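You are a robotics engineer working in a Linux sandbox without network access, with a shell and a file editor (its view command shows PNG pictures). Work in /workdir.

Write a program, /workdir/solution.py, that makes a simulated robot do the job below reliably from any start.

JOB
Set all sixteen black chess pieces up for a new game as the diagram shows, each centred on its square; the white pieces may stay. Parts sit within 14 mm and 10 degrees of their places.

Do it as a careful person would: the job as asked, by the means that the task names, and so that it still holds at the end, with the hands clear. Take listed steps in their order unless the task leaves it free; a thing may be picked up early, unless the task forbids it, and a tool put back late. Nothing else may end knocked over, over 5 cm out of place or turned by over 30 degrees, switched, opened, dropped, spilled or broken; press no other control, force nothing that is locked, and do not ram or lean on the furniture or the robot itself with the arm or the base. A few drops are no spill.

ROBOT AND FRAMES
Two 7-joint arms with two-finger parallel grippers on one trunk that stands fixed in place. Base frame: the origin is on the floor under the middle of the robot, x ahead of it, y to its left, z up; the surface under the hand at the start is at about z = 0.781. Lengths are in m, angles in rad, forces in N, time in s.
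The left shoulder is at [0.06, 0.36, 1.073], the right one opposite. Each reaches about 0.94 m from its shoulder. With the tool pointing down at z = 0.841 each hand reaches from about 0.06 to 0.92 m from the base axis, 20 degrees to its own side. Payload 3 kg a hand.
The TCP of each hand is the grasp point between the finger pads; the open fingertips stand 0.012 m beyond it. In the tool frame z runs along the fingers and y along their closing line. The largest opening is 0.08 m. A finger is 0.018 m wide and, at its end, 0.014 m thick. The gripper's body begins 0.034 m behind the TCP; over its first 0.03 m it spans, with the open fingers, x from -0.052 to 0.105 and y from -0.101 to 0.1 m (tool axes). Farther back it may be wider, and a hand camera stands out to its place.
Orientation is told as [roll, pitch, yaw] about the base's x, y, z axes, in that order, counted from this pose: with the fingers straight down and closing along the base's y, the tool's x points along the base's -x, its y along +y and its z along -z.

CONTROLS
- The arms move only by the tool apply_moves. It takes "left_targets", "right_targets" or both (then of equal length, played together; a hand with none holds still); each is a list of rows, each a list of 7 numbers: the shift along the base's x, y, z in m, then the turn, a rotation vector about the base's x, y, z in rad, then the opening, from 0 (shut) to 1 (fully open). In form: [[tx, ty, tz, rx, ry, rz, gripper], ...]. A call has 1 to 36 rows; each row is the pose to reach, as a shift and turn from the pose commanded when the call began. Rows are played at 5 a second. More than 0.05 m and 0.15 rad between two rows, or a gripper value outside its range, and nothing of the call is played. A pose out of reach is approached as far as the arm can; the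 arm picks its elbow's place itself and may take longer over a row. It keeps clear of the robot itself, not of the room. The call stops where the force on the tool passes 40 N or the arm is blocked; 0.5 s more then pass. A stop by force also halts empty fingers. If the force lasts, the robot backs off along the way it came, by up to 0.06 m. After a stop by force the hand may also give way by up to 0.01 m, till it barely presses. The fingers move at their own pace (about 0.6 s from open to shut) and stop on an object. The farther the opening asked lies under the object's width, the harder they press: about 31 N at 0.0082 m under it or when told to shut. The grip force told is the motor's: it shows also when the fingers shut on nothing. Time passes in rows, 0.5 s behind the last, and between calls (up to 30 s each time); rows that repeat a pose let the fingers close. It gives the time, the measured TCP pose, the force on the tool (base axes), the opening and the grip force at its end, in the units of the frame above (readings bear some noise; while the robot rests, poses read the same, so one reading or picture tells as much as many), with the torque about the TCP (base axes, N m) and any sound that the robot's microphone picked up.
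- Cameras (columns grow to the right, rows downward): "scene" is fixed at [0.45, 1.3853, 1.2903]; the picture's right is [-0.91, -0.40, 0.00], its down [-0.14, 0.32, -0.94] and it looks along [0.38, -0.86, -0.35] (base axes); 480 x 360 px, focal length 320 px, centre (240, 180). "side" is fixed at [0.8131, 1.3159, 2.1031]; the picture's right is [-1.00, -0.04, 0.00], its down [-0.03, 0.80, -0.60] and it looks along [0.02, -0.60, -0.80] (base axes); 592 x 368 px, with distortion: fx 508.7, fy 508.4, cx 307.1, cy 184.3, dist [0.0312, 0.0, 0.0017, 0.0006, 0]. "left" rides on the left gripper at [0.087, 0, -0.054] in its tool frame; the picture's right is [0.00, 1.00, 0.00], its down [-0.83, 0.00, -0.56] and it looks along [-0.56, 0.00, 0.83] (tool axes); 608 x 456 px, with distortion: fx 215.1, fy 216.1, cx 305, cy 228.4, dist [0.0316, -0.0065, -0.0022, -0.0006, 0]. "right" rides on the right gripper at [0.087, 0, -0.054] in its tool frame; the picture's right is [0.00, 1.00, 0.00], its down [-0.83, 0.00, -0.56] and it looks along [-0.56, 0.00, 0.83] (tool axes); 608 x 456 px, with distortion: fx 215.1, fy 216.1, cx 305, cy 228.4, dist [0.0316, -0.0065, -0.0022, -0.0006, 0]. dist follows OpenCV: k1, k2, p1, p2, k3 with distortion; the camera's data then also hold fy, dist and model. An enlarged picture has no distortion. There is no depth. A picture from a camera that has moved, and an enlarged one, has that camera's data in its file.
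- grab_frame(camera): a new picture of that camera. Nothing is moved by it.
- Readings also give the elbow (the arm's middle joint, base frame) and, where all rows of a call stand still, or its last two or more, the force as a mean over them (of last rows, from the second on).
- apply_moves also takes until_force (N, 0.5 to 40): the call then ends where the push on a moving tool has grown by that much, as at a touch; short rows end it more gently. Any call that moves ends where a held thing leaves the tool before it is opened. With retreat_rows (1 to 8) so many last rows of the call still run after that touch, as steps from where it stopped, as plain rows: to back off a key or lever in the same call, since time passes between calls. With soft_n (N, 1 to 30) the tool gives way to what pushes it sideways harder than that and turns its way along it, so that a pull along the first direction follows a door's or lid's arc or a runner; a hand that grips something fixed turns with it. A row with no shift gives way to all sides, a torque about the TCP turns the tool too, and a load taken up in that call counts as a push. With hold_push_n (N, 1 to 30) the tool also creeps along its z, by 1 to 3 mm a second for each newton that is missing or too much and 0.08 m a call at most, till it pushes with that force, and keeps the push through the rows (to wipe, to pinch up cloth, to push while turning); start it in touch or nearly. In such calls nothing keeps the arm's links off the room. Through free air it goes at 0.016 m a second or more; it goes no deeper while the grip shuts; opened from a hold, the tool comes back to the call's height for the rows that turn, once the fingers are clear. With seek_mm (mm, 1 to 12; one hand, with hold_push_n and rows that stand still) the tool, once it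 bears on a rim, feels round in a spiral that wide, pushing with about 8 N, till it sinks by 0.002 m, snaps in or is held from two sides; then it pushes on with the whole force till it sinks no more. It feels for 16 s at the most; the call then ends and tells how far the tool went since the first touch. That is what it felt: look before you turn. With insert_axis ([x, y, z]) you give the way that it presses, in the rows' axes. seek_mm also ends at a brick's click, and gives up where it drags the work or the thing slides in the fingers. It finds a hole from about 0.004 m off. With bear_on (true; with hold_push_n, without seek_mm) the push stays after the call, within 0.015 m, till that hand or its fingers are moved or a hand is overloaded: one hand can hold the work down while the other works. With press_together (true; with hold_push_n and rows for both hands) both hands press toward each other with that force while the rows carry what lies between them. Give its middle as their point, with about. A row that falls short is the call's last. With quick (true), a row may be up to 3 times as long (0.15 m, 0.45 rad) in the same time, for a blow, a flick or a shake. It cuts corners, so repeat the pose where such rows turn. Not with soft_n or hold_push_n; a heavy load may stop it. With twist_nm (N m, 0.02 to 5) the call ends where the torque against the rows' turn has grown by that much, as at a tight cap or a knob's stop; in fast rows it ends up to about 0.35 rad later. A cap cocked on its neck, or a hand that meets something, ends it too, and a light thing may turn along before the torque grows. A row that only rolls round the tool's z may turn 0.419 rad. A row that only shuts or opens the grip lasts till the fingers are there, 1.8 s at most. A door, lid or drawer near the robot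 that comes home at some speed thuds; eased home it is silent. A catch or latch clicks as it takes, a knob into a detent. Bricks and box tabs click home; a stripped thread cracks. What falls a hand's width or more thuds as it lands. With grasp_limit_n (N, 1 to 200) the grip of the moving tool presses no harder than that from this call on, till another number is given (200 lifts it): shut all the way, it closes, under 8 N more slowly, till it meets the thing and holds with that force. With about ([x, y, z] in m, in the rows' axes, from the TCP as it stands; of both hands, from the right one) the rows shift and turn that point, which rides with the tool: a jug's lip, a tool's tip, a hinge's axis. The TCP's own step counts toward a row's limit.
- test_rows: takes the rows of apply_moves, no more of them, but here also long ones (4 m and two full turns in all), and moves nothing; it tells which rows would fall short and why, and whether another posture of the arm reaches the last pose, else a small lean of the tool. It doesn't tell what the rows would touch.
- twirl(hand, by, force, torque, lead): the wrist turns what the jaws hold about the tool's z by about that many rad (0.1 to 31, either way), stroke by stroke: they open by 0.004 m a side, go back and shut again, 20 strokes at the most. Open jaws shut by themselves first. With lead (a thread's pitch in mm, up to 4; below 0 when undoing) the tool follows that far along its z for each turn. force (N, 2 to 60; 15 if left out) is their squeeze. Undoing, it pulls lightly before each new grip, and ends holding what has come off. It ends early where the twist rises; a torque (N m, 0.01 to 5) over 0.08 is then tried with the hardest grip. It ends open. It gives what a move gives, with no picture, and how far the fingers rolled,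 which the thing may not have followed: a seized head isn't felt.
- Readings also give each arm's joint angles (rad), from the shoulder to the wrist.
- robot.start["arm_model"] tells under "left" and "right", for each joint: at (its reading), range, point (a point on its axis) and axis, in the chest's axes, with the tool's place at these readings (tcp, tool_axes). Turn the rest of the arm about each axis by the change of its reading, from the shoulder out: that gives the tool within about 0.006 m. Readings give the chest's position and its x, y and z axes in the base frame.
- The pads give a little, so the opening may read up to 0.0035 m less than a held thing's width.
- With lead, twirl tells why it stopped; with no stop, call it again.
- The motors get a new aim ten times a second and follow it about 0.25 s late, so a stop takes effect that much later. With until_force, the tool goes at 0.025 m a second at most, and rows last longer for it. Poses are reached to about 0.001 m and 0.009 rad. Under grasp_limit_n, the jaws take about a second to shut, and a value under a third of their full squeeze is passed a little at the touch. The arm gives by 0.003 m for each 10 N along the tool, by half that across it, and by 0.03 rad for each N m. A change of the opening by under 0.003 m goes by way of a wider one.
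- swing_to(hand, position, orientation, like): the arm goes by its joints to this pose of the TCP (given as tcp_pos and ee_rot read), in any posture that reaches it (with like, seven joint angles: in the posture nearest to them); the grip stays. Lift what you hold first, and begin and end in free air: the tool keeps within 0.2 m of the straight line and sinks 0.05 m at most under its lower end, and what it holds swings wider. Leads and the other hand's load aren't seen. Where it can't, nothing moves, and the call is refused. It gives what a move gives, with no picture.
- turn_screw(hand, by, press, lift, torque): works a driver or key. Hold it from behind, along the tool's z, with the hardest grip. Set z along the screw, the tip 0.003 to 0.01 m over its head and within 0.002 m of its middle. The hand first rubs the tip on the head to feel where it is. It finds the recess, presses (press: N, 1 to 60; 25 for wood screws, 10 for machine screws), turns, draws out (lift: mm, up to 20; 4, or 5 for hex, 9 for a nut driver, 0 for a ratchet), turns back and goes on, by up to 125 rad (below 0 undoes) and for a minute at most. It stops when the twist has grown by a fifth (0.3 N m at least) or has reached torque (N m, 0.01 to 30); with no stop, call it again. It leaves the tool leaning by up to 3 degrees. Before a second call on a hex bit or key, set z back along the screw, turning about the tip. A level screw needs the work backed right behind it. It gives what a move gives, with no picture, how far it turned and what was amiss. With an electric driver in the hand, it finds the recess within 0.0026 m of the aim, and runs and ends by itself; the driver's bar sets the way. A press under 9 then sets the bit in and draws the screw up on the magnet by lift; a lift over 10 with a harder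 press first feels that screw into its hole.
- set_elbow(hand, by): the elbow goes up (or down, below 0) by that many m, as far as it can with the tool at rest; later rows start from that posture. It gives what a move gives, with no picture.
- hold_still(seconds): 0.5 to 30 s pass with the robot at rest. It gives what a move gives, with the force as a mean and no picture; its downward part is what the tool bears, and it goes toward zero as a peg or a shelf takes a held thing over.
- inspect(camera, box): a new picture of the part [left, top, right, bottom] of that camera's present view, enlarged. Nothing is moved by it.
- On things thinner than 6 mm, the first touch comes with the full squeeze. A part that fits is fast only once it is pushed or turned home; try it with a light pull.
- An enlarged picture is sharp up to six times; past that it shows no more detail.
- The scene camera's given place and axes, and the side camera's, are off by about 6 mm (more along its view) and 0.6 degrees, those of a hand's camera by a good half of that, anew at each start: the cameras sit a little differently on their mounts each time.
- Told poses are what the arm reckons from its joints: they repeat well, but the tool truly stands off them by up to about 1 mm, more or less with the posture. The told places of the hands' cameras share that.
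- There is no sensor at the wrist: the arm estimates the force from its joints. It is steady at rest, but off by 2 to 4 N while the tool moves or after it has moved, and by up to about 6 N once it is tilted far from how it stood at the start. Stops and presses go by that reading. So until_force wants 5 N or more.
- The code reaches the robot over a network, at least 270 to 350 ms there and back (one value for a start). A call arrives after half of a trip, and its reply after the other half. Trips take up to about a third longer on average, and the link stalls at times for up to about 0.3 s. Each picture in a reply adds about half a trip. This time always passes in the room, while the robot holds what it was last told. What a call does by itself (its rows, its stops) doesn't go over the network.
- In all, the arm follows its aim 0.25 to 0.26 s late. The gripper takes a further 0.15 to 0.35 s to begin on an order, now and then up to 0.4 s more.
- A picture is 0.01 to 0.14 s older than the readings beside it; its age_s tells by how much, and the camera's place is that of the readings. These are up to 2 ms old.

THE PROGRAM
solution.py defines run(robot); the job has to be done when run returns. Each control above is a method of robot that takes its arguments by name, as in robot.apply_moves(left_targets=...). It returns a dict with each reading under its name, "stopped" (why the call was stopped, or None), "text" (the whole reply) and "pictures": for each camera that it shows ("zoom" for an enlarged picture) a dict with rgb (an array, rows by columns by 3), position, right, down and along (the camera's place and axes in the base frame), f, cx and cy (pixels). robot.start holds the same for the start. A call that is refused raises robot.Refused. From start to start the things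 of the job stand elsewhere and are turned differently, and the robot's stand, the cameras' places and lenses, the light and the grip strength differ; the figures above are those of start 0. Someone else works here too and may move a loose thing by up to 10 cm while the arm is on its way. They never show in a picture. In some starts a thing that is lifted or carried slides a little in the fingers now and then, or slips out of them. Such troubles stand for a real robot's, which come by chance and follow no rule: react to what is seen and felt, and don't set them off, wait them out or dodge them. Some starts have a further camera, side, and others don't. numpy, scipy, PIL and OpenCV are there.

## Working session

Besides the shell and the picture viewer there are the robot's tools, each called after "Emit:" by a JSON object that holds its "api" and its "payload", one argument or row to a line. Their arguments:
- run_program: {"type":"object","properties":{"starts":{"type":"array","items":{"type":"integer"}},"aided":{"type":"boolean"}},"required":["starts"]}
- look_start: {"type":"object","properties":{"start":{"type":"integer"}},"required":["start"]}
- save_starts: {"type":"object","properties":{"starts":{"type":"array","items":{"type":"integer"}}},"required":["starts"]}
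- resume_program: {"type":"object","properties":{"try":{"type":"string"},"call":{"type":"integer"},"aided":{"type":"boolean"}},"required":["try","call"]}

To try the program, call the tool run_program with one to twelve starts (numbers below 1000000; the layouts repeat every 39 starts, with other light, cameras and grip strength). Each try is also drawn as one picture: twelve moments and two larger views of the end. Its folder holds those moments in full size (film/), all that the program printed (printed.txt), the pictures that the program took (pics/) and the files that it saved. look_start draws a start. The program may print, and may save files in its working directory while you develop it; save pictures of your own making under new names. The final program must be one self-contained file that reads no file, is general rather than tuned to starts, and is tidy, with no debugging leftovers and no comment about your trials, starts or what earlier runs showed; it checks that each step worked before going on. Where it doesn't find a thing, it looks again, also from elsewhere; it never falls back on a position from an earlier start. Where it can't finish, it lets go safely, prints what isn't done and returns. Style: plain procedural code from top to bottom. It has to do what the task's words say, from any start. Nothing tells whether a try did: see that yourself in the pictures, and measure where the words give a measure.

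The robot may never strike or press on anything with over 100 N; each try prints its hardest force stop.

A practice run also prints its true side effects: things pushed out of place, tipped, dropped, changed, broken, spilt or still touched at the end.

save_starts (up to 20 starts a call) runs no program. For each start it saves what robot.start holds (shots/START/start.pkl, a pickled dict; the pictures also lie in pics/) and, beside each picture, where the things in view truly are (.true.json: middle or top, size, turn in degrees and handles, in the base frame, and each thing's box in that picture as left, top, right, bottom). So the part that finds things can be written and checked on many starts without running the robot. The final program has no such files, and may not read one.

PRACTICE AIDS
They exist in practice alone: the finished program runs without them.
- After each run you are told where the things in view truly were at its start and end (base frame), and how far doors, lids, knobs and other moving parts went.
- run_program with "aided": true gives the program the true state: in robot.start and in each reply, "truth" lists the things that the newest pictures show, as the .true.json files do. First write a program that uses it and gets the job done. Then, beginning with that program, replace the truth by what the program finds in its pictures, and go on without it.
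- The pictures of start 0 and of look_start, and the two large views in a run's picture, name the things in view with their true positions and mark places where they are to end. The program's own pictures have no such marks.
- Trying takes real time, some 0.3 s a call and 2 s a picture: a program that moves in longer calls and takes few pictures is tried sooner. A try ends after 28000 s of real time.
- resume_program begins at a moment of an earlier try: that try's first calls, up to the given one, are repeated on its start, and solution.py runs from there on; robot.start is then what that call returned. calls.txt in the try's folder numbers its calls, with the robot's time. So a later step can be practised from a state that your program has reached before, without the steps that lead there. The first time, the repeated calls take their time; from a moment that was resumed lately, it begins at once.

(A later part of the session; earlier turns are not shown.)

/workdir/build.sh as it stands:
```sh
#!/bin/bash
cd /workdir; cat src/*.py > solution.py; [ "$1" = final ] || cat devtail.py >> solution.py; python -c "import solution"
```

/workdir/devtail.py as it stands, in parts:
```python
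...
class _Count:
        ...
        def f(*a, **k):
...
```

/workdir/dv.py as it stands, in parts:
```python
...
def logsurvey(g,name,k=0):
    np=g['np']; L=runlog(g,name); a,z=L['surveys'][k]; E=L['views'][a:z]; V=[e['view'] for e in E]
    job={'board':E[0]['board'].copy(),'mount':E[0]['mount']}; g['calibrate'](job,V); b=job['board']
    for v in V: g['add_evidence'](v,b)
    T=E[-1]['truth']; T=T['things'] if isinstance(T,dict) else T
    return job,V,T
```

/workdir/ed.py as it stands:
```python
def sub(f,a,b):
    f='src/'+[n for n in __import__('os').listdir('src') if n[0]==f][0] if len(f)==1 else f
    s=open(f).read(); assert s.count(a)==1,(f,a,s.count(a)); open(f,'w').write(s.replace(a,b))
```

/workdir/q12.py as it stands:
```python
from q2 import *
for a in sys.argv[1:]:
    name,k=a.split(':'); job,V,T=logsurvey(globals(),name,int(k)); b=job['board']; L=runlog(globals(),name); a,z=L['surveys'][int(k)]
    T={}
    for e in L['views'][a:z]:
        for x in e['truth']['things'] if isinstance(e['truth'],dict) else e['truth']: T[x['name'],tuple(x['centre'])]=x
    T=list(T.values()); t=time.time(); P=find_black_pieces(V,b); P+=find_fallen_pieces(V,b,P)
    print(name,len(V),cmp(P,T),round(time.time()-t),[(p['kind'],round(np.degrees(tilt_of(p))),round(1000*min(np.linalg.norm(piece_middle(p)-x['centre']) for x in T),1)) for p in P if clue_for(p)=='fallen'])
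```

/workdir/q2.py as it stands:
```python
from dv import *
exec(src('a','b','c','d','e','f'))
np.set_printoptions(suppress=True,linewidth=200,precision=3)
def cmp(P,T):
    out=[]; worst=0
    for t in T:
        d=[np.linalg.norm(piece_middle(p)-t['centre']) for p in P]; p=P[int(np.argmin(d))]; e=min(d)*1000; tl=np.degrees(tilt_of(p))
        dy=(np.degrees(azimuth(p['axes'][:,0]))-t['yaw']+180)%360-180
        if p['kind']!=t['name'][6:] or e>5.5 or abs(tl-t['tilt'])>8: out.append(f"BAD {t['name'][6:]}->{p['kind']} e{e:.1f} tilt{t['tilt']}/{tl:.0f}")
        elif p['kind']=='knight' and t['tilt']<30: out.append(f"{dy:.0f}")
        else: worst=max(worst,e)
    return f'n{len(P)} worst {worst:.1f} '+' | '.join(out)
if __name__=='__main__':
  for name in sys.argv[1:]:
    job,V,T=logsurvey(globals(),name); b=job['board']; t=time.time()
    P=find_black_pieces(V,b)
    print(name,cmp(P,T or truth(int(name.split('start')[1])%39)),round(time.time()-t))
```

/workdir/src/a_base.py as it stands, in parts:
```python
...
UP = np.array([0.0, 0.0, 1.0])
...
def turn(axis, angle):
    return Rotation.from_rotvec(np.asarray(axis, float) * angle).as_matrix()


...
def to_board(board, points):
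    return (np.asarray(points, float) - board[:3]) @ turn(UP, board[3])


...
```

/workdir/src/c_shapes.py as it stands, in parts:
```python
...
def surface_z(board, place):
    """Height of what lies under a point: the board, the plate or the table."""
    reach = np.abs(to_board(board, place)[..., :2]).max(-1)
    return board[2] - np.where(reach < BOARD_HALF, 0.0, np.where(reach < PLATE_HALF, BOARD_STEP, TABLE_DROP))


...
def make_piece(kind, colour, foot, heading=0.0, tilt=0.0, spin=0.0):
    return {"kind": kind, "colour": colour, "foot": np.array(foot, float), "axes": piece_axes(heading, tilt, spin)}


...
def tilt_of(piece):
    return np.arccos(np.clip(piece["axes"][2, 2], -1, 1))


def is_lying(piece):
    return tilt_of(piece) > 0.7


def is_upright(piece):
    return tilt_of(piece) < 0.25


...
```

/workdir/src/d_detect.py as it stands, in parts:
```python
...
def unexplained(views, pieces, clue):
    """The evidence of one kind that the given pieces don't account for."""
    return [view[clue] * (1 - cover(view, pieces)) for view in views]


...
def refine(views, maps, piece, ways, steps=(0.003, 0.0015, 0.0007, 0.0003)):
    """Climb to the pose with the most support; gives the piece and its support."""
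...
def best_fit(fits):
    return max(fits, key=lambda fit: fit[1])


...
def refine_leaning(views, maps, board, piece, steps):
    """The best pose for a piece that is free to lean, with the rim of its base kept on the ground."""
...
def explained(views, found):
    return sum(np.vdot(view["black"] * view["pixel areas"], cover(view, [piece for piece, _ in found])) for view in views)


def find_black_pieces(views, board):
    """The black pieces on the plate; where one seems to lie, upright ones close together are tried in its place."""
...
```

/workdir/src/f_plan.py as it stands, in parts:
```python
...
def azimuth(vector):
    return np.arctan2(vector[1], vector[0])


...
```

```bash
cd /workdir; cat > e4.py <<'E'
from ed import sub
sub('d','''        leaning = refine_leaning(views, maps, board, fits[kind][0], (0.005, 0.0025, 0.0012))
        if not is_upright(leaning[0]) and not is_lying(leaning[0]):
            fits[kind] = best_fit([fits[kind], leaning])
''','')
sub('d','be it upright, leaning or lying','be it upright or lying')
sub('d','''    if not is_upright(piece):
        return best_fit(refine_leaning(views, maps, board, facing, (0.0025, 0.0015, 0.0007)) for facing in facings)
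    straight = best_fit(refine(views, maps, facing, (0, 1, 6)) for facing in facings)
''','''    straight = best_fit(refine(views, maps, stood_up(board, facing), (0, 1, 6)) for facing in facings)
''')
sub('d','''def polished(''','''def stood_up(board, piece):
    foot = (*piece["foot"][:2], surface_z(board, piece["foot"]))
    return make_piece(piece["kind"], piece["colour"], foot, spin=np.arctan2(piece["axes"][1, 0], piece["axes"][0, 0]))


def polished(''')
E
python e4.py; ./build.sh; cat > q16.py <<'E'
from q2 import *
name,k=sys.argv[1].split(':'); job,V,T=logsurvey(globals(),name,int(k)); b=job['board']
def pc(p): return f"{p['kind']} {(to_board(b,p['foot'])*1000).round(1)} tilt {np.degrees(tilt_of(p)):.0f} face {np.degrees(azimuth(p['axes'][:,0])):.0f}"
c0=completed
def completed(views,board,found,f):
    r=c0(views,board,found,f); print(f.__name__,len(found),len(r),round(explained(views,r)),[pc(p) for p,_ in r if p['kind'] in('knight','bishop')]); return r
P=find_black_pieces(V,b)
print(cmp(P,T))
for p in P:
    if p['kind']=='knight':
        M=unexplained(V,[o for o in P if o is not p],'black')
        for s in range(0,360,45):
            q,g=refine(V,M,dict(stood_up(b,p),axes=turn(UP,np.radians(s))),(0,1,6)); l,g2=refine_leaning(V,M,b,q,(0.002, 0.0012, 0.0007)); print('  ',s,pc(q),round(g),pc(l),round(g2))
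E
python q16.py 014_start27:1 > o1.txt & python q16.py 014_start27:2; wait; cat o1.txt
```

```text
n16 worst 1.8 2 | -172
   0 knight [  4.3 160.8   0. ] tilt 0 face -23 10504 knight [  5.4 160.8   1.1] tilt 4 face -23 10555
   45 knight [  5.3 161.1   0. ] tilt 0 face 45 9967 knight [  5.3 161.1   0. ] tilt 0 face 45 9994
   90 knight [  5.  160.3   0. ] tilt 0 face 154 11042 knight [  5.  160.3   0. ] tilt 0 face 154 11062
   135 knight [  4.7 160.2   0. ] tilt 0 face 149 11020 knight [  4.7 160.2   0. ] tilt 0 face 155 11036
   180 knight [  5.  160.3   0. ] tilt 0 face 155 11024 knight [  5.  160.3   0. ] tilt 0 face 155 11044
   225 knight [  4.3 161.1   0. ] tilt 0 face -87 10271 knight [  4.7 161.1   1.1] tilt 5 face -45 10443
   270 knight [  4.3 161.1   0. ] tilt 0 face -90 10273 knight [  5.9 160.6   1.1] tilt 5 face -80 10354
   315 knight [  4.3 160.8   0. ] tilt 0 face -22 10513 knight [  5.7 160.8   1.5] tilt 6 face -22 10479
   0 knight [-183.8 -103.7    0. ] tilt 0 face -86 7519 knight [-186.5  -92.6    6.4] tilt 26 face -87 9223
   45 knight [-184.1 -103.8    0. ] tilt 0 face 95 7146 knight [-186.3  -95.2    6. ] tilt 25 face 94 9725
   90 knight [-184.2 -103.4    0. ] tilt 0 face 94 7163 knight [-186.5  -94.3    6.4] tilt 26 face 92 9683
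   135 knight [-184.6 -103.3    0. ] tilt 0 face 92 7158 knight [-186.1  -94.9    6.4] tilt 26 face 91 9701
   180 knight [-184.1 -103.4    0. ] tilt 0 face -87 7517 knight [-186.8  -92.3    6.4] tilt 26 face -88 9198
   225 knight [-183.8 -103.8    0. ] tilt 0 face -89 7518 knight [-186.5  -93.9    5.9] tilt 24 face -88 9302
   270 knight [-183.8 -103.8    0. ] tilt 0 face -89 7525 knight [-186.5  -94.3    5.8] tilt 24 face -87 9293
   315 knight [-183.8 -103.7    0. ] tilt 0 face -87 7524 knight [-186.5  -92.6    6.4] tilt 26 face -88 9228
n16 worst 1.7 9 | -178
   0 knight [  3.1 159.9   0. ] tilt 0 face -36 11316 knight [  4.7 159.9   1.1] tilt 4 face -49 11476
   45 knight [  4.6 159.9   0. ] tilt 0 face 66 11040 knight [  5.3 160.8   1.5] tilt 6 face 101 11433
   90 knight [  4.6 159.9   0. ] tilt 0 face 151 11989 knight [  5.1 160.4   0.5] tilt 2 face 147 12025
   135 knight [  4.9 159.9   0. ] tilt 0 face 153 11988 knight [  4.7 160.4   0.5] tilt 2 face 146 11980
   180 knight [  4.6 159.9   0. ] tilt 0 face 151 11985 knight [  5.1 160.4   0.5] tilt 2 face 148 12022
   225 knight [  3.8 160.6   0. ] tilt 0 face -89 11433 knight [  5.4 160.6   1.1] tilt 4 face -85 11538
   270 knight [  4.4 160.6   0. ] tilt 0 face -91 11450 knight [  4.8 160.6   1.1] tilt 4 face -80 11519
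   315 knight [  3.8 160.6   0. ] tilt 0 face -24 11402 knight [  5.4 161.1   1.1] tilt 5 face -24 11407
   0 knight [-184.4 -104.2    0. ] tilt 0 face 95 7228 knight [-186.5  -94.4    6.3] tilt 26 face 89 9684
   45 knight [-184.8 -102.8    0. ] tilt 0 face 100 7209 knight [-186.3  -95.     6.3] tilt 26 face 89 9689
   90 knight [-184.8 -103.1    0. ] tilt 0 face 91 7221 knight [-186.3  -94.6    6.3] tilt 26 face 90 9687
   135 knight [-184.8 -103.5    0. ] tilt 0 face 92 7221 knight [-186.3  -94.5    6.4] tilt 26 face 91 9687
   180 knight [-184.8 -102.8    0. ] tilt 0 face -87 7616 knight [-186.3  -94.3    5.8] tilt 24 face -88 9354
   225 knight [-184.8 -102.4    0. ] tilt 0 face -92 7620 knight [-186.3  -94.2    5.8] tilt 24 face -87 9355
   270 knight [-184.8 -102.4    0. ] tilt 0 face -90 7618 knight [-186.3  -94.9    5.8] tilt 24 face -85 9345
   315 knight [-184.5 -102.8    0. ] tilt 0 face -88 7626 knight [-186.7  -93.9    5.8] tilt 24 face -89 9352
```

```bash
cd /workdir; cat > e5.py <<'E'
from ed import sub
sub('d','''    straight = best_fit(refine(views, maps, stood_up(board, facing), (0, 1, 6)) for facing in facings)
    leaning = refine_leaning(views, maps, board, straight[0], (0.002, 0.0012, 0.0007))
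''','''    upright = [refine(views, maps, stood_up(board, facing), (0, 1, 6)) for facing in facings]
    straight = best_fit(upright)
    leaning = best_fit(refine_leaning(views, maps, board, start, (0.002, 0.0012, 0.0007)) for start, _ in upright)
''')
E
python e5.py; ./build.sh; (python q12.py 014_start27:1 014_start27:2  014_start8:0 014_start3:0 014_start3:1 014_start20:0 014_start21:0 014_start29:0 014_start11:0 014_start18:0 014_start19:0 > o1.txt 2>&1 &) ; python q12.py 014_start28:0 014_start4:0 014_start9:0 012_start12:0 012_start12:1 012_start12:2 012_start12:3 012_start14:1 012_start15:1 012_start17:1; sleep 5; cat o1.txt
```

```text
014_start28 8 n16 worst 2.6 -3 | -4 23 []
014_start4 8 n16 worst 1.7 1 | -6 32 []
014_start9 8 n16 worst 1.6 -1 | -4 15 []
012_start12 8 n16 worst 1.6 2 | -5 14 []
012_start12 16 n16 worst 1.7 -1 | -2 | BAD pawn->pawn e7.4 tilt99/100 27 [('pawn', 100, np.float64(7.4))]
012_start12 8 n16 worst 1.9 -3 | BAD knight->knight e10.8 tilt84/99 33 []
012_start12 8 n16 worst 1.8 -4 | BAD knight->knight e9.0 tilt84/99 32 []
012_start14 16 n16 worst 4.4 5 | -1 44 [('pawn', 0, np.float64(1.7)), ('pawn', 100, np.float64(1.9))]
012_start15 16 n16 worst 1.7 9 | -3 | BAD rook->rook e10.5 tilt95/95 26 [('rook', 95, np.float64(10.5))]
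012_start17 16 n16 worst 2.0 -0 | -4 | BAD pawn->pawn e5.9 tilt0/0 53 [('pawn', 0, np.float64(5.9))]
```

```bash
cd /workdir; sleep 30; cat o1.txt; python p1.py 8
```

```text
014_start27 16 n16 worst 1.7 9 | 1 40 []
014_start27 16 n16 worst 1.8 2 | 3 35 []
014_start8 8 n16 worst 1.8 3 | -0 14 []
014_start3 8 n16 worst 2.4 4 | -0 48 []
014_start3 8 n16 worst 1.9 5 | -2 14 []
014_start20 8 n16 worst 4.2 2 | BAD knight->knight e5.6 tilt0/0 37 []
014_start21 8 n16 worst 1.8 5 | -3 29 []
014_start29 8 n16 worst 1.6 5 | -1 15 []
014_start11 8 n16 worst 2.0 3 | -3 15 []
014_start18 8 n16 worst 2.5 4 | -2 42 []
014_start19 8 n16 worst 1.2 2 | 6 13 []
   rook   square r [-200, -51]->[-189, -189] yaw 0->0 lean 0->0 open 34 cost 0.7 lift 18
   bishop square r [-131, -92]->[-189, -81] yaw 0->0 lean 0->0 open 28 cost 0.2 lift 18
   knight square r [-82, -149]->[-189, -135] yaw 20->90 lean 0->0 open 28 cost 0.9 lift 18
   king   square l [-168, 165]->[-189, -27] yaw 0->0 lean 0->0 open 32 cost 1.3 lift 18
   pawn   square r [-111, -211]->[-135, -189] yaw 0->0 lean 0->0 open 29 cost 2.1 lift 18
   pawn   square l [-113, 62]->[-135, 81] yaw 0->0 lean 0->0 open 29 cost 2.6 lift 18
   pawn   square l [-74, 198]->[-135, 189] yaw 0->0 lean 0->0 open 29 cost 2.8 lift 18
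   pawn   square l [-92, 135]->[-135, 135] yaw -30->-30 lean 0->0 open 29 cost 2.8 lift 20
   pawn   square l [-59, 44]->[-135, 27] yaw -75->-90 lean 10->10 open 29 cost 3.3 lift 18
   rook   square l [-17, 109]->[-189, 189] yaw -15->-120 lean 10->10 open 34 cost 3.4 lift 36
   pawn   square r [-12, -201]->[-135, -135] yaw 15->135 lean 10->10 open 29 cost 4.2 lift 21
   pawn   square r [-31, -135]->[-135, -81] yaw 30->180 lean 10->10 open 29 cost 6.4 lift 26
   pawn   square l [-22, -22]->[-135, -27] yaw -45->-120 lean 20->20 open 29 cost 7.0 lift 51
   knight square l [3, 191]->[-189, 135] yaw 99->-90 lean -28->-28 open 28 cost 9.3 lift 72
   bishop square l [43, 9]->[-189, 81] yaw -30->-135 lean 35->35 open 33 cost 12.6 lift 72
   queen  square r [30, -50]->[-189, 27] yaw 180->135 lean -42->-42 open 32 cost 13.0 lift 72
8 moves 16 left [] lifts [18, 18, 18, 18, 18, 18, 18, 20, 18, 36, 20, 25, 51, 71, 71, 71] maxcost 13.0 t 20
```

Emit:
{"api": "run_program", "payload": {
  "starts": [8,27,31,32,33,34,35,36,38,10,12,14],
  "aided": true
}}

```text
start 8: the program ran to its end; ended at 475 s after 206 calls; force stops 0; side effects: none; picture: runs/015_start8/film.png
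truly, at the start (base frame, m): black rook middle [0.833, 0.159, 0.818], turned -161.0 degrees; black knight middle [0.853, 0.241, 0.82], turned -81.0 degrees; black bishop middle [0.893, 0.059, 0.824], turned 36.0 degrees; black queen middle [0.88, 0.0, 0.829], turned -4.0 degrees; black king middle [0.682, 0.215, 0.834], turned -123.0 degrees; black bishop middle [0.719, -0.042, 0.824], turned -72.0 degrees; black knight middle [0.768, -0.099, 0.82], turned 20.0 degrees; black rook middle [0.65, -0.001, 0.818], turned -63.0 degrees; black pawn middle [0.776, 0.248, 0.813], turned -87.0 degrees; black pawn middle [0.758, 0.185, 0.813], turned -68.0 degrees; black pawn middle [0.737, 0.112, 0.813], turned 104.0 degrees; black pawn middle [0.791, 0.094, 0.813], turned -10.0 degrees; black pawn middle [0.828, 0.028, 0.813], turned -75.0 degrees; black pawn middle [0.838, -0.151, 0.813], turned -17.0 degrees; black pawn middle [0.819, -0.085, 0.813], turned -74.0 degrees; black pawn middle [0.739, -0.161, 0.813], turned 77.0 degrees
truly, at the end (base frame, m): black rook middle [0.661, 0.239, 0.818], turned 112.0 degrees; black knight middle [0.661, 0.187, 0.82], turned 88.0 degrees; black bishop middle [0.661, 0.131, 0.824], turned 111.0 degrees; black queen middle [0.661, 0.078, 0.829], turned -109.0 degrees; black king middle [0.661, 0.023, 0.834], turned -123.0 degrees; black bishop middle [0.66, -0.032, 0.824], turned -73.0 degrees; black knight middle [0.661, -0.083, 0.82], turned 95.0 degrees; black rook middle [0.66, -0.139, 0.818], turned -48.0 degrees; black pawn middle [0.716, 0.239, 0.813], turned -85.0 degrees; black pawn middle [0.716, 0.185, 0.813], turned -68.0 degrees; black pawn middle [0.715, 0.132, 0.813], turned 103.0 degrees; black pawn middle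 [0.716, 0.076, 0.813], turned -25.0 degrees; black pawn middle [0.715, 0.023, 0.813], turned -150.0 degrees; black pawn middle [0.716, -0.083, 0.814], turned 103.0 degrees; black pawn middle [0.717, -0.031, 0.813], turned 76.0 degrees; black pawn middle [0.715, -0.139, 0.813], turned 78.0 degrees
All sixteen black pieces stand on their squares.
surveys 2 moves 16 failed 0 sounds 0 stops 0 elbow 1.0699 swings 0

start 27: the program ran to its end; ended at 596 s after 251 calls; force stops 0; side effects: none; picture: runs/015_start27/film.png
truly, at the start (base frame, m): black rook middle [0.779, 0.069, 0.818], turned -97.0 degrees; black knight middle [0.804, 0.16, 0.82], turned 142.0 degrees; black bishop middle [0.825, 0.035, 0.824], turned 2.0 degrees; black queen middle [0.827, -0.025, 0.829], turned -49.0 degrees; black king middle [0.628, 0.105, 0.834], turned 109.0 degrees; black bishop middle [0.672, -0.103, 0.824], turned -103.0 degrees; black knight middle [0.727, -0.13, 0.82], turned -14.0 degrees; black rook middle [0.622, -0.001, 0.818], turned -108.0 degrees; black pawn middle [0.716, 0.19, 0.813], turned -87.0 degrees; black pawn middle [0.747, 0.138, 0.813], turned -56.0 degrees; black pawn middle [0.692, 0.107, 0.813], turned 111.0 degrees; black pawn middle [0.689, 0.025, 0.813], turned -141.0 degrees; black pawn middle [0.774, -0.038, 0.813], turned -88.0 degrees; black pawn middle [0.789, -0.175, 0.813], turned -31.0 degrees; black pawn middle [0.777, -0.129, 0.813], turned -97.0 degrees; black pawn middle [0.694, -0.189, 0.813], turned 7.0 degrees
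truly, at the end (base frame, m): black rook middle [0.611, 0.188, 0.818], turned -157.0 degrees; black knight middle [0.612, 0.135, 0.82], turned 88.0 degrees; black bishop middle [0.612, 0.079, 0.824], turned -88.0 degrees; black queen middle [0.612, 0.026, 0.829], turned 41.0 degrees; black king middle [0.611, -0.029, 0.834], turned 109.0 degrees; black bishop middle [0.612, -0.082, 0.824], turned -103.0 degrees; black knight middle [0.612, -0.134, 0.82], turned 93.0 degrees; black rook middle [0.613, -0.191, 0.818], turned -93.0 degrees; black pawn middle [0.666, 0.188, 0.813], turned -87.0 degrees; black pawn middle [0.665, 0.135, 0.813], turned -58.0 degrees; black pawn middle [0.665, 0.08, 0.813], turned 111.0 degrees; black pawn middle [0.665, 0.028, 0.813], turned -142.0 degrees; black pawn middle [0.666, -0.028, 0.813], turned 150.0 degrees; black pawn middle [0.668, -0.137, 0.814], turned -46.0 degrees; black pawn middle [0.666, -0.081, 0.813], turned -157.0 degrees; black pawn middle [0.666, -0.188, 0.813], turned 8.0 degrees
All sixteen black pieces stand on their squares.
surveys 4 moves 18 failed 2 sounds 0 stops 3 elbow 1.113 swings 1

start 31: the program ran to its end; ended at 469 s after 202 calls; force stops 0; side effects: none; picture: runs/015_start31/film.png
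truly, at the start (base frame, m): black rook middle [0.766, 0.081, 0.818], turned -92.0 degrees; black knight middle [0.753, 0.191, 0.82], turned -89.0 degrees; black bishop middle [0.816, 0.037, 0.824], turned -5.0 degrees; black queen middle [0.86, -0.017, 0.829], turned 33.0 degrees; black king middle [0.638, 0.106, 0.834], turned 180.0 degrees; black bishop middle [0.642, -0.101, 0.824], turned -23.0 degrees; black knight middle [0.74, -0.137, 0.82], turned -23.0 degrees; black rook middle [0.602, -0.014, 0.818], turned -114.0 degrees; black pawn middle [0.695, 0.185, 0.813], turned -164.0 degrees; black pawn middle [0.74, 0.128, 0.813], turned 118.0 degrees; black pawn middle [0.7, 0.076, 0.813], turned -85.0 degrees; black pawn middle [0.75, 0.028, 0.813], turned 100.0 degrees; black pawn middle [0.772, -0.036, 0.813], turned -93.0 degrees; black pawn middle [0.775, -0.202, 0.813], turned -100.0 degrees; black pawn middle [0.795, -0.131, 0.813], turned 107.0 degrees; black pawn middle [0.687, -0.18, 0.813], turned -122.0 degrees
truly, at the end (base frame, m): black rook middle [0.611, 0.187, 0.818], turned -122.0 degrees; black knight middle [0.612, 0.138, 0.82], turned 89.0 degrees; black bishop middle [0.613, 0.08, 0.824], turned 55.0 degrees; black queen middle [0.612, 0.027, 0.829], turned -12.0 degrees; black king middle [0.61, -0.028, 0.834], turned -180.0 degrees; black bishop middle [0.612, -0.082, 0.824], turned -23.0 degrees; black knight middle [0.613, -0.133, 0.82], turned 94.0 degrees; black rook middle [0.613, -0.19, 0.818], turned -84.0 degrees; black pawn middle [0.665, 0.189, 0.813], turned -164.0 degrees; black pawn middle [0.665, 0.135, 0.813], turned 117.0 degrees; black pawn middle [0.665, 0.08, 0.813], turned -85.0 degrees; black pawn middle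 [0.665, 0.026, 0.813], turned 101.0 degrees; black pawn middle [0.667, -0.027, 0.813], turned -168.0 degrees; black pawn middle [0.665, -0.189, 0.813], turned -100.0 degrees; black pawn middle [0.667, -0.08, 0.813], turned 122.0 degrees; black pawn middle [0.668, -0.135, 0.814], turned -122.0 degrees
All sixteen black pieces stand on their squares.
surveys 2 moves 16 failed 0 sounds 0 stops 0 elbow 1.1 swings 0

start 32: the program ran to its end; ended at 489 s after 210 calls; force stops 0; side effects: none; picture: runs/015_start32/film.png
truly, at the start (base frame, m): black rook middle [0.775, 0.084, 0.818], turned -107.0 degrees; black knight middle [0.791, 0.209, 0.82], turned 152.0 degrees; black bishop middle [0.842, 0.03, 0.824], turned -29.0 degrees; black queen middle [0.85, -0.031, 0.829], turned -115.0 degrees; black king middle [0.635, 0.107, 0.834], turned -110.0 degrees; black bishop middle [0.663, -0.05, 0.824], turned 22.0 degrees; black knight middle [0.708, -0.12, 0.82], turned -6.0 degrees; black rook middle [0.535, -0.007, 0.793], turned -65.0 degrees; black pawn middle [0.729, 0.198, 0.813], turned -87.0 degrees; black pawn middle [0.708, 0.125, 0.813], turned -97.0 degrees; black pawn middle [0.721, 0.072, 0.813], turned -78.0 degrees; black pawn middle [0.737, 0.025, 0.813], turned 90.0 degrees; black pawn middle [0.789, -0.035, 0.813], turned -88.0 degrees; black pawn middle [0.795, -0.205, 0.813], turned 53.0 degrees; black pawn middle [0.791, -0.149, 0.813], turned 162.0 degrees; black pawn middle [0.694, -0.177, 0.813], turned 93.0 degrees
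truly, at the end (base frame, m): black rook middle [0.61, 0.188, 0.818], turned -152.0 degrees; black knight middle [0.611, 0.136, 0.82], turned 89.0 degrees; black bishop middle [0.609, 0.08, 0.824], turned -113.0 degrees; black queen middle [0.612, 0.026, 0.829], turned -160.0 degrees; black king middle [0.61, -0.028, 0.834], turned -109.0 degrees; black bishop middle [0.61, -0.082, 0.824], turned 22.0 degrees; black knight middle [0.611, -0.133, 0.82], turned 97.0 degrees; black rook middle [0.612, -0.189, 0.818], turned -79.0 degrees; black pawn middle [0.664, 0.188, 0.813], turned -88.0 degrees; black pawn middle [0.664, 0.135, 0.813], turned -97.0 degrees; black pawn middle [0.664, 0.079, 0.813], turned -78.0 degrees; black pawn middle [0.663, 0.026, 0.813], turned 91.0 degrees; black pawn middle [0.664, -0.029, 0.813], turned -148.0 degrees; black pawn middle [0.666, -0.19, 0.813], turned 52.0 degrees; black pawn middle [0.667, -0.082, 0.813], turned 161.0 degrees; black pawn middle [0.663, -0.138, 0.814], turned 94.0 degrees
All sixteen black pieces stand on their squares.
surveys 2 moves 17 failed 0 sounds 0 stops 0 elbow 1.1118 swings 0

start 33: the program ran to its end; ended at 519 s after 230 calls; force stops 0; side effects: none; picture: runs/015_start33/film.png
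truly, at the start (base frame, m): black rook middle [0.782, 0.07, 0.818], turned -90.0 degrees; black knight middle [0.798, 0.184, 0.82], turned 62.0 degrees; black bishop middle [0.831, 0.028, 0.824], turned 15.0 degrees; black queen middle [0.856, -0.029, 0.829], turned -112.0 degrees; black king middle [0.604, 0.143, 0.834], turned -95.0 degrees; black bishop middle [0.683, -0.089, 0.824], turned -70.0 degrees; black knight middle [0.729, -0.144, 0.82], turned -15.0 degrees; black rook middle [0.608, -0.053, 0.818], turned 90.0 degrees; black pawn middle [0.738, 0.198, 0.813], turned -87.0 degrees; black pawn middle [0.723, 0.124, 0.813], turned -105.0 degrees; black pawn middle [0.732, 0.078, 0.813], turned -111.0 degrees; black pawn middle [0.711, 0.026, 0.813], turned -101.0 degrees; black pawn middle [0.787, -0.029, 0.813], turned -78.0 degrees; black pawn middle [0.799, -0.259, 0.791], turned 39.0 degrees; black pawn middle [0.786, -0.13, 0.813], turned -85.0 degrees; black pawn middle [0.737, -0.199, 0.813], turned 14.0 degrees
truly, at the end (base frame, m): black rook middle [0.61, 0.187, 0.818], turned -135.0 degrees; black knight middle [0.612, 0.139, 0.82], turned 90.0 degrees; black bishop middle [0.611, 0.08, 0.824], turned -75.0 degrees; black queen middle [0.613, 0.028, 0.829], turned -158.0 degrees; black king middle [0.613, -0.026, 0.834], turned -95.0 degrees; black bishop middle [0.613, -0.081, 0.824], turned -71.0 degrees; black knight middle [0.611, -0.132, 0.82], turned 95.0 degrees; black rook middle [0.612, -0.189, 0.818], turned 90.0 degrees; black pawn middle [0.667, 0.19, 0.813], turned -87.0 degrees; black pawn middle [0.667, 0.134, 0.813], turned -105.0 degrees; black pawn middle [0.666, 0.079, 0.813], turned -126.0 degrees; black pawn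 middle [0.665, 0.027, 0.813], turned -101.0 degrees; black pawn middle [0.664, -0.029, 0.813], turned -138.0 degrees; black pawn middle [0.665, -0.189, 0.813], turned 104.0 degrees; black pawn middle [0.666, -0.081, 0.813], turned -176.0 degrees; black pawn middle [0.663, -0.133, 0.814], turned 14.0 degrees
All sixteen black pieces stand on their squares.
surveys 3 moves 17 failed 1 sounds 0 stops 3 elbow 1.103 swings 0

start 34: the program ran to its end; ended at 529 s after 223 calls; force stops 0; side effects: none; picture: runs/015_start34/film.png
truly, at the start (base frame, m): black rook middle [0.784, 0.11, 0.818], turned 16.0 degrees; black knight middle [0.768, 0.189, 0.82], turned -89.0 degrees; black bishop middle [0.826, 0.023, 0.824], turned 1.0 degrees; black queen middle [0.828, -0.047, 0.829], turned -93.0 degrees; black king middle [0.635, 0.168, 0.834], turned 161.0 degrees; black bishop middle [0.672, -0.076, 0.824], turned -166.0 degrees; black knight middle [0.716, -0.137, 0.82], turned 16.0 degrees; black rook middle [0.613, -0.021, 0.818], turned -119.0 degrees; black pawn middle [0.719, 0.189, 0.813], turned -89.0 degrees; black pawn middle [0.711, 0.135, 0.813], turned -37.0 degrees; black pawn middle [0.7, 0.053, 0.813], turned -89.0 degrees; black pawn middle [0.748, 0.024, 0.813], turned -7.0 degrees; black pawn middle [0.771, -0.035, 0.813], turned -96.0 degrees; black pawn middle [0.794, -0.186, 0.815], turned 27.0 degrees; black pawn middle [0.777, -0.132, 0.813], turned -98.0 degrees; black pawn middle [0.742, -0.213, 0.813], turned -35.0 degrees
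truly, at the end (base frame, m): black rook middle [0.609, 0.188, 0.818], turned -29.0 degrees; black knight middle [0.61, 0.14, 0.82], turned 84.0 degrees; black bishop middle [0.608, 0.082, 0.824], turned -89.0 degrees; black queen middle [0.614, 0.029, 0.829], turned -3.0 degrees; black king middle [0.613, -0.026, 0.834], turned -169.0 degrees; black bishop middle [0.611, -0.081, 0.824], turned -166.0 degrees; black knight middle [0.612, -0.133, 0.82], turned 94.0 degrees; black rook middle [0.611, -0.188, 0.818], turned -119.0 degrees; black pawn middle [0.665, 0.19, 0.813], turned -90.0 degrees; black pawn middle [0.665, 0.135, 0.813], turned -37.0 degrees; black pawn middle [0.665, 0.081, 0.813], turned -88.0 degrees; black pawn middle [0.665, 0.028, 0.813], turned 8.0 degrees; black pawn middle [0.663, -0.025, 0.813], turned 114.0 degrees; black pawn middle [0.666, -0.191, 0.813], turned 11.0 degrees; black pawn middle [0.668, -0.08, 0.813], turned -98.0 degrees; black pawn middle [0.664, -0.132, 0.814], turned -42.0 degrees
All sixteen black pieces stand on their squares.
surveys 3 moves 17 failed 1 sounds 0 stops 0 elbow 1.132 swings 0

start 35: the program ran to its end; ended at 450 s after 195 calls; force stops 0; side effects: none; picture: runs/015_start35/film.png
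truly, at the start (base frame, m): black rook middle [0.772, 0.101, 0.818], turned -71.0 degrees; black knight middle [0.795, 0.209, 0.82], turned -44.0 degrees; black bishop middle [0.837, 0.031, 0.824], turned 5.0 degrees; black queen middle [0.82, -0.026, 0.829], turned -85.0 degrees; black king middle [0.633, 0.163, 0.834], turned 8.0 degrees; black bishop middle [0.663, -0.072, 0.824], turned 99.0 degrees; black knight middle [0.733, -0.131, 0.82], turned -4.0 degrees; black rook middle [0.606, -0.041, 0.818], turned -124.0 degrees; black pawn middle [0.724, 0.192, 0.813], turned -93.0 degrees; black pawn middle [0.709, 0.125, 0.813], turned -86.0 degrees; black pawn middle [0.701, 0.077, 0.813], turned -84.0 degrees; black pawn middle [0.734, 0.023, 0.813], turned 67.0 degrees; black pawn middle [0.773, -0.027, 0.813], turned -86.0 degrees; black pawn middle [0.8, -0.193, 0.815], turned 63.0 degrees; black pawn middle [0.789, -0.135, 0.813], turned -94.0 degrees; black pawn middle [0.705, -0.194, 0.813], turned 34.0 degrees
truly, at the end (base frame, m): black rook middle [0.611, 0.19, 0.818], turned -70.0 degrees; black knight middle [0.61, 0.139, 0.82], turned 86.0 degrees; black bishop middle [0.608, 0.08, 0.824], turned -86.0 degrees; black queen middle [0.613, 0.03, 0.829], turned 5.0 degrees; black king middle [0.613, -0.025, 0.834], turned 38.0 degrees; black bishop middle [0.61, -0.082, 0.824], turned 99.0 degrees; black knight middle [0.611, -0.131, 0.82], turned 93.0 degrees; black rook middle [0.612, -0.187, 0.818], turned -123.0 degrees; black pawn middle [0.664, 0.189, 0.813], turned -94.0 degrees; black pawn middle [0.664, 0.136, 0.813], turned -87.0 degrees; black pawn middle [0.666, 0.082, 0.813], turned -82.0 degrees; black pawn middle [0.664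, 0.025, 0.813], turned 36.0 degrees; black pawn middle [0.667, -0.025, 0.813], turned -87.0 degrees; black pawn middle [0.667, -0.139, 0.814], turned 61.0 degrees; black pawn middle [0.668, -0.08, 0.813], turned -64.0 degrees; black pawn middle [0.664, -0.189, 0.813], turned 34.0 degrees
All sixteen black pieces stand on their squares.
surveys 2 moves 16 failed 0 sounds 0 stops 0 elbow 1.134 swings 0

start 36: the program ran to its end; ended at 553 s after 234 calls; force stops 0; side effects: none; picture: runs/015_start36/film.png
truly, at the start (base frame, m): black rook middle [0.784, 0.091, 0.818], turned -16.0 degrees; black knight middle [0.789, 0.181, 0.82], turned 55.0 degrees; black bishop middle [0.85, 0.021, 0.824], turned 10.0 degrees; black queen middle [0.854, -0.05, 0.829], turned -76.0 degrees; black king middle [0.625, 0.158, 0.834], turned -116.0 degrees; black bishop middle [0.632, -0.089, 0.824], turned -137.0 degrees; black knight middle [0.706, -0.117, 0.82], turned -9.0 degrees; black rook middle [0.529, -0.026, 0.793], turned 90.0 degrees; black pawn middle [0.699, 0.197, 0.813], turned -98.0 degrees; black pawn middle [0.727, 0.138, 0.813], turned -85.0 degrees; black pawn middle [0.704, 0.088, 0.813], turned -94.0 degrees; black pawn middle [0.718, 0.045, 0.813], turned -84.0 degrees; black pawn middle [0.799, -0.01, 0.813], turned 36.0 degrees; black pawn middle [0.766, -0.214, 0.813], turned 156.0 degrees; black pawn middle [0.758, -0.15, 0.813], turned -90.0 degrees; black pawn middle [0.686, -0.196, 0.813], turned -8.0 degrees
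truly, at the end (base frame, m): black rook middle [0.61, 0.186, 0.818], turned -76.0 degrees; black knight middle [0.61, 0.136, 0.82], turned 92.0 degrees; black bishop middle [0.61, 0.078, 0.824], turned -80.0 degrees; black queen middle [0.61, 0.025, 0.829], turned -122.0 degrees; black king middle [0.611, -0.029, 0.834], turned -117.0 degrees; black bishop middle [0.612, -0.082, 0.824], turned -136.0 degrees; black knight middle [0.611, -0.133, 0.82], turned 92.0 degrees; black rook middle [0.614, -0.191, 0.818], turned 162.0 degrees; black pawn middle [0.665, 0.188, 0.813], turned -99.0 degrees; black pawn middle [0.665, 0.132, 0.813], turned -85.0 degrees; black pawn middle [0.665, 0.082, 0.813], turned -94.0 degrees; black pawn middle [0.666, 0.027, 0.813], turned -74.0 degrees; black pawn middle [0.666, -0.029, 0.813], turned -68.0 degrees; black pawn middle [0.664, -0.19, 0.813], turned 156.0 degrees; black pawn middle [0.666, -0.083, 0.813], turned -90.0 degrees; black pawn middle [0.663, -0.137, 0.814], turned -8.0 degrees
All sixteen black pieces stand on their squares.
surveys 3 moves 18 failed 1 sounds 0 stops 0 elbow 1.1019 swings 0

start 38: the program ran to its end; ended at 528 s after 221 calls; force stops 0; side effects: none; picture: runs/015_start38/film.png
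truly, at the start (base frame, m): black rook middle [0.792, 0.041, 0.818], turned -81.0 degrees; black knight middle [0.769, 0.116, 0.82], turned -179.0 degrees; black bishop middle [0.798, -0.011, 0.824], turned 177.0 degrees; black queen middle [0.845, -0.069, 0.829], turned -88.0 degrees; black king middle [0.64, 0.057, 0.834], turned 136.0 degrees; black bishop middle [0.651, -0.124, 0.824], turned 144.0 degrees; black knight middle [0.706, -0.173, 0.82], turned -8.0 degrees; black rook middle [0.603, -0.045, 0.818], turned 113.0 degrees; black pawn middle [0.711, 0.151, 0.813], turned -97.0 degrees; black pawn middle [0.709, 0.088, 0.813], turned -81.0 degrees; black pawn middle [0.735, 0.024, 0.813], turned -81.0 degrees; black pawn middle [0.717, -0.019, 0.813], turned -94.0 degrees; black pawn middle [0.781, -0.073, 0.813], turned -111.0 degrees; black pawn middle [0.784, -0.25, 0.813], turned -99.0 degrees; black pawn middle [0.753, -0.178, 0.813], turned -99.0 degrees; black pawn middle [0.689, -0.243, 0.813], turned -7.0 degrees
truly, at the end (base frame, m): black rook middle [0.611, 0.138, 0.818], turned 174.0 degrees; black knight middle [0.61, 0.086, 0.82], turned 87.0 degrees; black bishop middle [0.612, 0.03, 0.824], turned -123.0 degrees; black queen middle [0.61, -0.022, 0.829], turned 3.0 degrees; black king middle [0.616, -0.076, 0.834], turned 134.0 degrees; black bishop middle [0.612, -0.133, 0.824], turned 144.0 degrees; black knight middle [0.61, -0.179, 0.82], turned 93.0 degrees; black rook middle [0.611, -0.239, 0.818], turned 122.0 degrees; black pawn middle [0.665, 0.138, 0.813], turned -97.0 degrees; black pawn middle [0.663, 0.085, 0.813], turned -81.0 degrees; black pawn middle [0.665, 0.029, 0.813], turned -95.0 degrees; black pawn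 middle [0.663, -0.022, 0.813], turned -78.0 degrees; black pawn middle [0.664, -0.077, 0.813], turned 114.0 degrees; black pawn middle [0.667, -0.24, 0.813], turned -99.0 degrees; black pawn middle [0.665, -0.131, 0.813], turned -24.0 degrees; black pawn middle [0.663, -0.183, 0.814], turned -7.0 degrees
All sixteen black pieces stand on their squares.
surveys 3 moves 17 failed 1 sounds 0 stops 0 elbow 1.1269 swings 0

start 10: the program ran to its end; ended at 439 s after 194 calls; force stops 0; side effects: none; picture: runs/015_start10/film.png
truly, at the start (base frame, m): black rook middle [0.77, 0.009, 0.818], turned 91.0 degrees; black knight middle [0.781, 0.125, 0.82], turned 16.0 degrees; black bishop middle [0.825, -0.009, 0.824], turned -1.0 degrees; black queen middle [0.845, -0.07, 0.829], turned 5.0 degrees; black king middle [0.643, 0.054, 0.834], turned -26.0 degrees; black bishop middle [0.646, -0.135, 0.824], turned -67.0 degrees; black knight middle [0.72, -0.169, 0.82], turned -10.0 degrees; black rook middle [0.634, -0.075, 0.818], turned -85.0 degrees; black pawn middle [0.724, 0.148, 0.813], turned -83.0 degrees; black pawn middle [0.704, 0.098, 0.813], turned -94.0 degrees; black pawn middle [0.71, 0.033, 0.813], turned -113.0 degrees; black pawn middle [0.713, -0.028, 0.813], turned -94.0 degrees; black pawn middle [0.795, -0.067, 0.813], turned -37.0 degrees; black pawn middle [0.796, -0.247, 0.813], turned 127.0 degrees; black pawn middle [0.775, -0.2, 0.813], turned -102.0 degrees; black pawn middle [0.74, -0.25, 0.813], turned -91.0 degrees
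truly, at the end (base frame, m): black rook middle [0.612, 0.138, 0.818], turned 76.0 degrees; black knight middle [0.611, 0.087, 0.82], turned 85.0 degrees; black bishop middle [0.613, 0.03, 0.824], turned -31.0 degrees; black queen middle [0.613, -0.024, 0.829], turned 95.0 degrees; black king middle [0.612, -0.078, 0.834], turned -26.0 degrees; black bishop middle [0.611, -0.132, 0.824], turned -66.0 degrees; black knight middle [0.612, -0.184, 0.82], turned 92.0 degrees; black rook middle [0.612, -0.241, 0.818], turned -85.0 degrees; black pawn middle [0.666, 0.14, 0.813], turned -83.0 degrees; black pawn middle [0.665, 0.085, 0.813], turned -50.0 degrees; black pawn middle [0.666, 0.029, 0.813], turned -112.0 degrees; black pawn middle [0.666, -0.024, 0.813], turned -94.0 degrees; black pawn middle [0.664, -0.078, 0.813], turned 157.0 degrees; black pawn middle [0.667, -0.187, 0.814], turned 110.0 degrees; black pawn middle [0.666, -0.13, 0.813], turned -101.0 degrees; black pawn middle [0.665, -0.238, 0.813], turned -92.0 degrees
All sixteen black pieces stand on their squares.
surveys 2 moves 16 failed 0 sounds 0 stops 0 elbow 1.1269 swings 0

start 12: the program ran to its end; ended at 448 s after 197 calls; force stops 0; side effects: none; picture: runs/015_start12/film.png
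truly, at the start (base frame, m): black rook middle [0.772, 0.05, 0.818], turned 152.0 degrees; black knight middle [0.78, 0.209, 0.82], turned 108.0 degrees; black bishop middle [0.824, 0.043, 0.824], turned 16.0 degrees; black queen middle [0.835, -0.058, 0.829], turned -123.0 degrees; black king middle [0.594, 0.136, 0.834], turned -150.0 degrees; black bishop middle [0.648, -0.101, 0.824], turned -122.0 degrees; black knight middle [0.719, -0.153, 0.82], turned -11.0 degrees; black rook middle [0.603, -0.033, 0.818], turned -100.0 degrees; black pawn middle [0.73, 0.2, 0.813], turned -96.0 degrees; black pawn middle [0.705, 0.144, 0.813], turned -88.0 degrees; black pawn middle [0.704, 0.09, 0.813], turned -86.0 degrees; black pawn middle [0.688, 0.032, 0.813], turned -113.0 degrees; black pawn middle [0.782, -0.014, 0.813], turned -91.0 degrees; black pawn middle [0.777, -0.195, 0.813], turned -84.0 degrees; black pawn middle [0.794, -0.147, 0.813], turned -89.0 degrees; black pawn middle [0.698, -0.2, 0.813], turned 94.0 degrees
truly, at the end (base frame, m): black rook middle [0.61, 0.188, 0.818], turned 76.0 degrees; black knight middle [0.611, 0.133, 0.82], turned 92.0 degrees; black bishop middle [0.61, 0.08, 0.824], turned -59.0 degrees; black queen middle [0.61, 0.029, 0.829], turned -33.0 degrees; black king middle [0.611, -0.028, 0.834], turned -150.0 degrees; black bishop middle [0.612, -0.082, 0.824], turned -121.0 degrees; black knight middle [0.612, -0.132, 0.82], turned 95.0 degrees; black rook middle [0.611, -0.19, 0.818], turned -85.0 degrees; black pawn middle [0.664, 0.189, 0.813], turned -96.0 degrees; black pawn middle [0.665, 0.135, 0.813], turned -88.0 degrees; black pawn middle [0.665, 0.08, 0.813], turned -86.0 degrees; black pawn middle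 [0.663, 0.028, 0.813], turned -113.0 degrees; black pawn middle [0.662, -0.027, 0.813], turned 30.0 degrees; black pawn middle [0.669, -0.135, 0.814], turned -129.0 degrees; black pawn middle [0.666, -0.08, 0.813], turned -89.0 degrees; black pawn middle [0.664, -0.189, 0.813], turned 94.0 degrees
All sixteen black pieces stand on their squares.
surveys 2 moves 16 failed 0 sounds 0 stops 1 elbow 1.1249 swings 0

start 14: the program ran to its end; ended at 504 s after 211 calls; force stops 0; side effects: none; picture: runs/015_start14/film.png
truly, at the start (base frame, m): black rook middle [0.789, 0.086, 0.818], turned -96.0 degrees; black knight middle [0.773, 0.189, 0.82], turned -84.0 degrees; black bishop middle [0.834, 0.029, 0.824], turned 3.0 degrees; black queen middle [0.829, -0.035, 0.829], turned 154.0 degrees; black king middle [0.638, 0.128, 0.834], turned -67.0 degrees; black bishop middle [0.632, -0.084, 0.824], turned -37.0 degrees; black knight middle [0.701, -0.119, 0.82], turned -24.0 degrees; black rook middle [0.542, -0.001, 0.794], turned -92.0 degrees; black pawn middle [0.703, 0.195, 0.813], turned -84.0 degrees; black pawn middle [0.736, 0.136, 0.813], turned -90.0 degrees; black pawn middle [0.712, 0.091, 0.813], turned -81.0 degrees; black pawn middle [0.744, 0.022, 0.813], turned -160.0 degrees; black pawn middle [0.773, -0.039, 0.813], turned -93.0 degrees; black pawn middle [0.773, -0.195, 0.813], turned -98.0 degrees; black pawn middle [0.801, -0.14, 0.813], turned -8.0 degrees; black pawn middle [0.718, -0.185, 0.813], turned -35.0 degrees
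truly, at the end (base frame, m): black rook middle [0.609, 0.189, 0.818], turned -156.0 degrees; black knight middle [0.61, 0.14, 0.82], turned 83.0 degrees; black bishop middle [0.61, 0.083, 0.824], turned -87.0 degrees; black queen middle [0.613, 0.027, 0.829], turned -131.0 degrees; black king middle [0.61, -0.027, 0.834], turned -66.0 degrees; black bishop middle [0.609, -0.08, 0.824], turned -37.0 degrees; black knight middle [0.611, -0.131, 0.82], turned 91.0 degrees; black rook middle [0.612, -0.188, 0.818], turned -41.0 degrees; black pawn middle [0.663, 0.19, 0.813], turned -84.0 degrees; black pawn middle [0.663, 0.135, 0.813], turned -90.0 degrees; black pawn middle [0.664, 0.08, 0.813], turned -51.0 degrees; black pawn middle [0.664, 0.028, 0.813], turned -145.0 degrees; black pawn middle [0.663, -0.028, 0.813], turned 132.0 degrees; black pawn middle [0.666, -0.189, 0.813], turned -99.0 degrees; black pawn middle [0.662, -0.081, 0.813], turned -113.0 degrees; black pawn middle [0.668, -0.136, 0.814], turned -35.0 degrees
All sixteen black pieces stand on their squares.
surveys 2 moves 17 failed 0 sounds 0 stops 2 elbow 1.1299 swings 0
```

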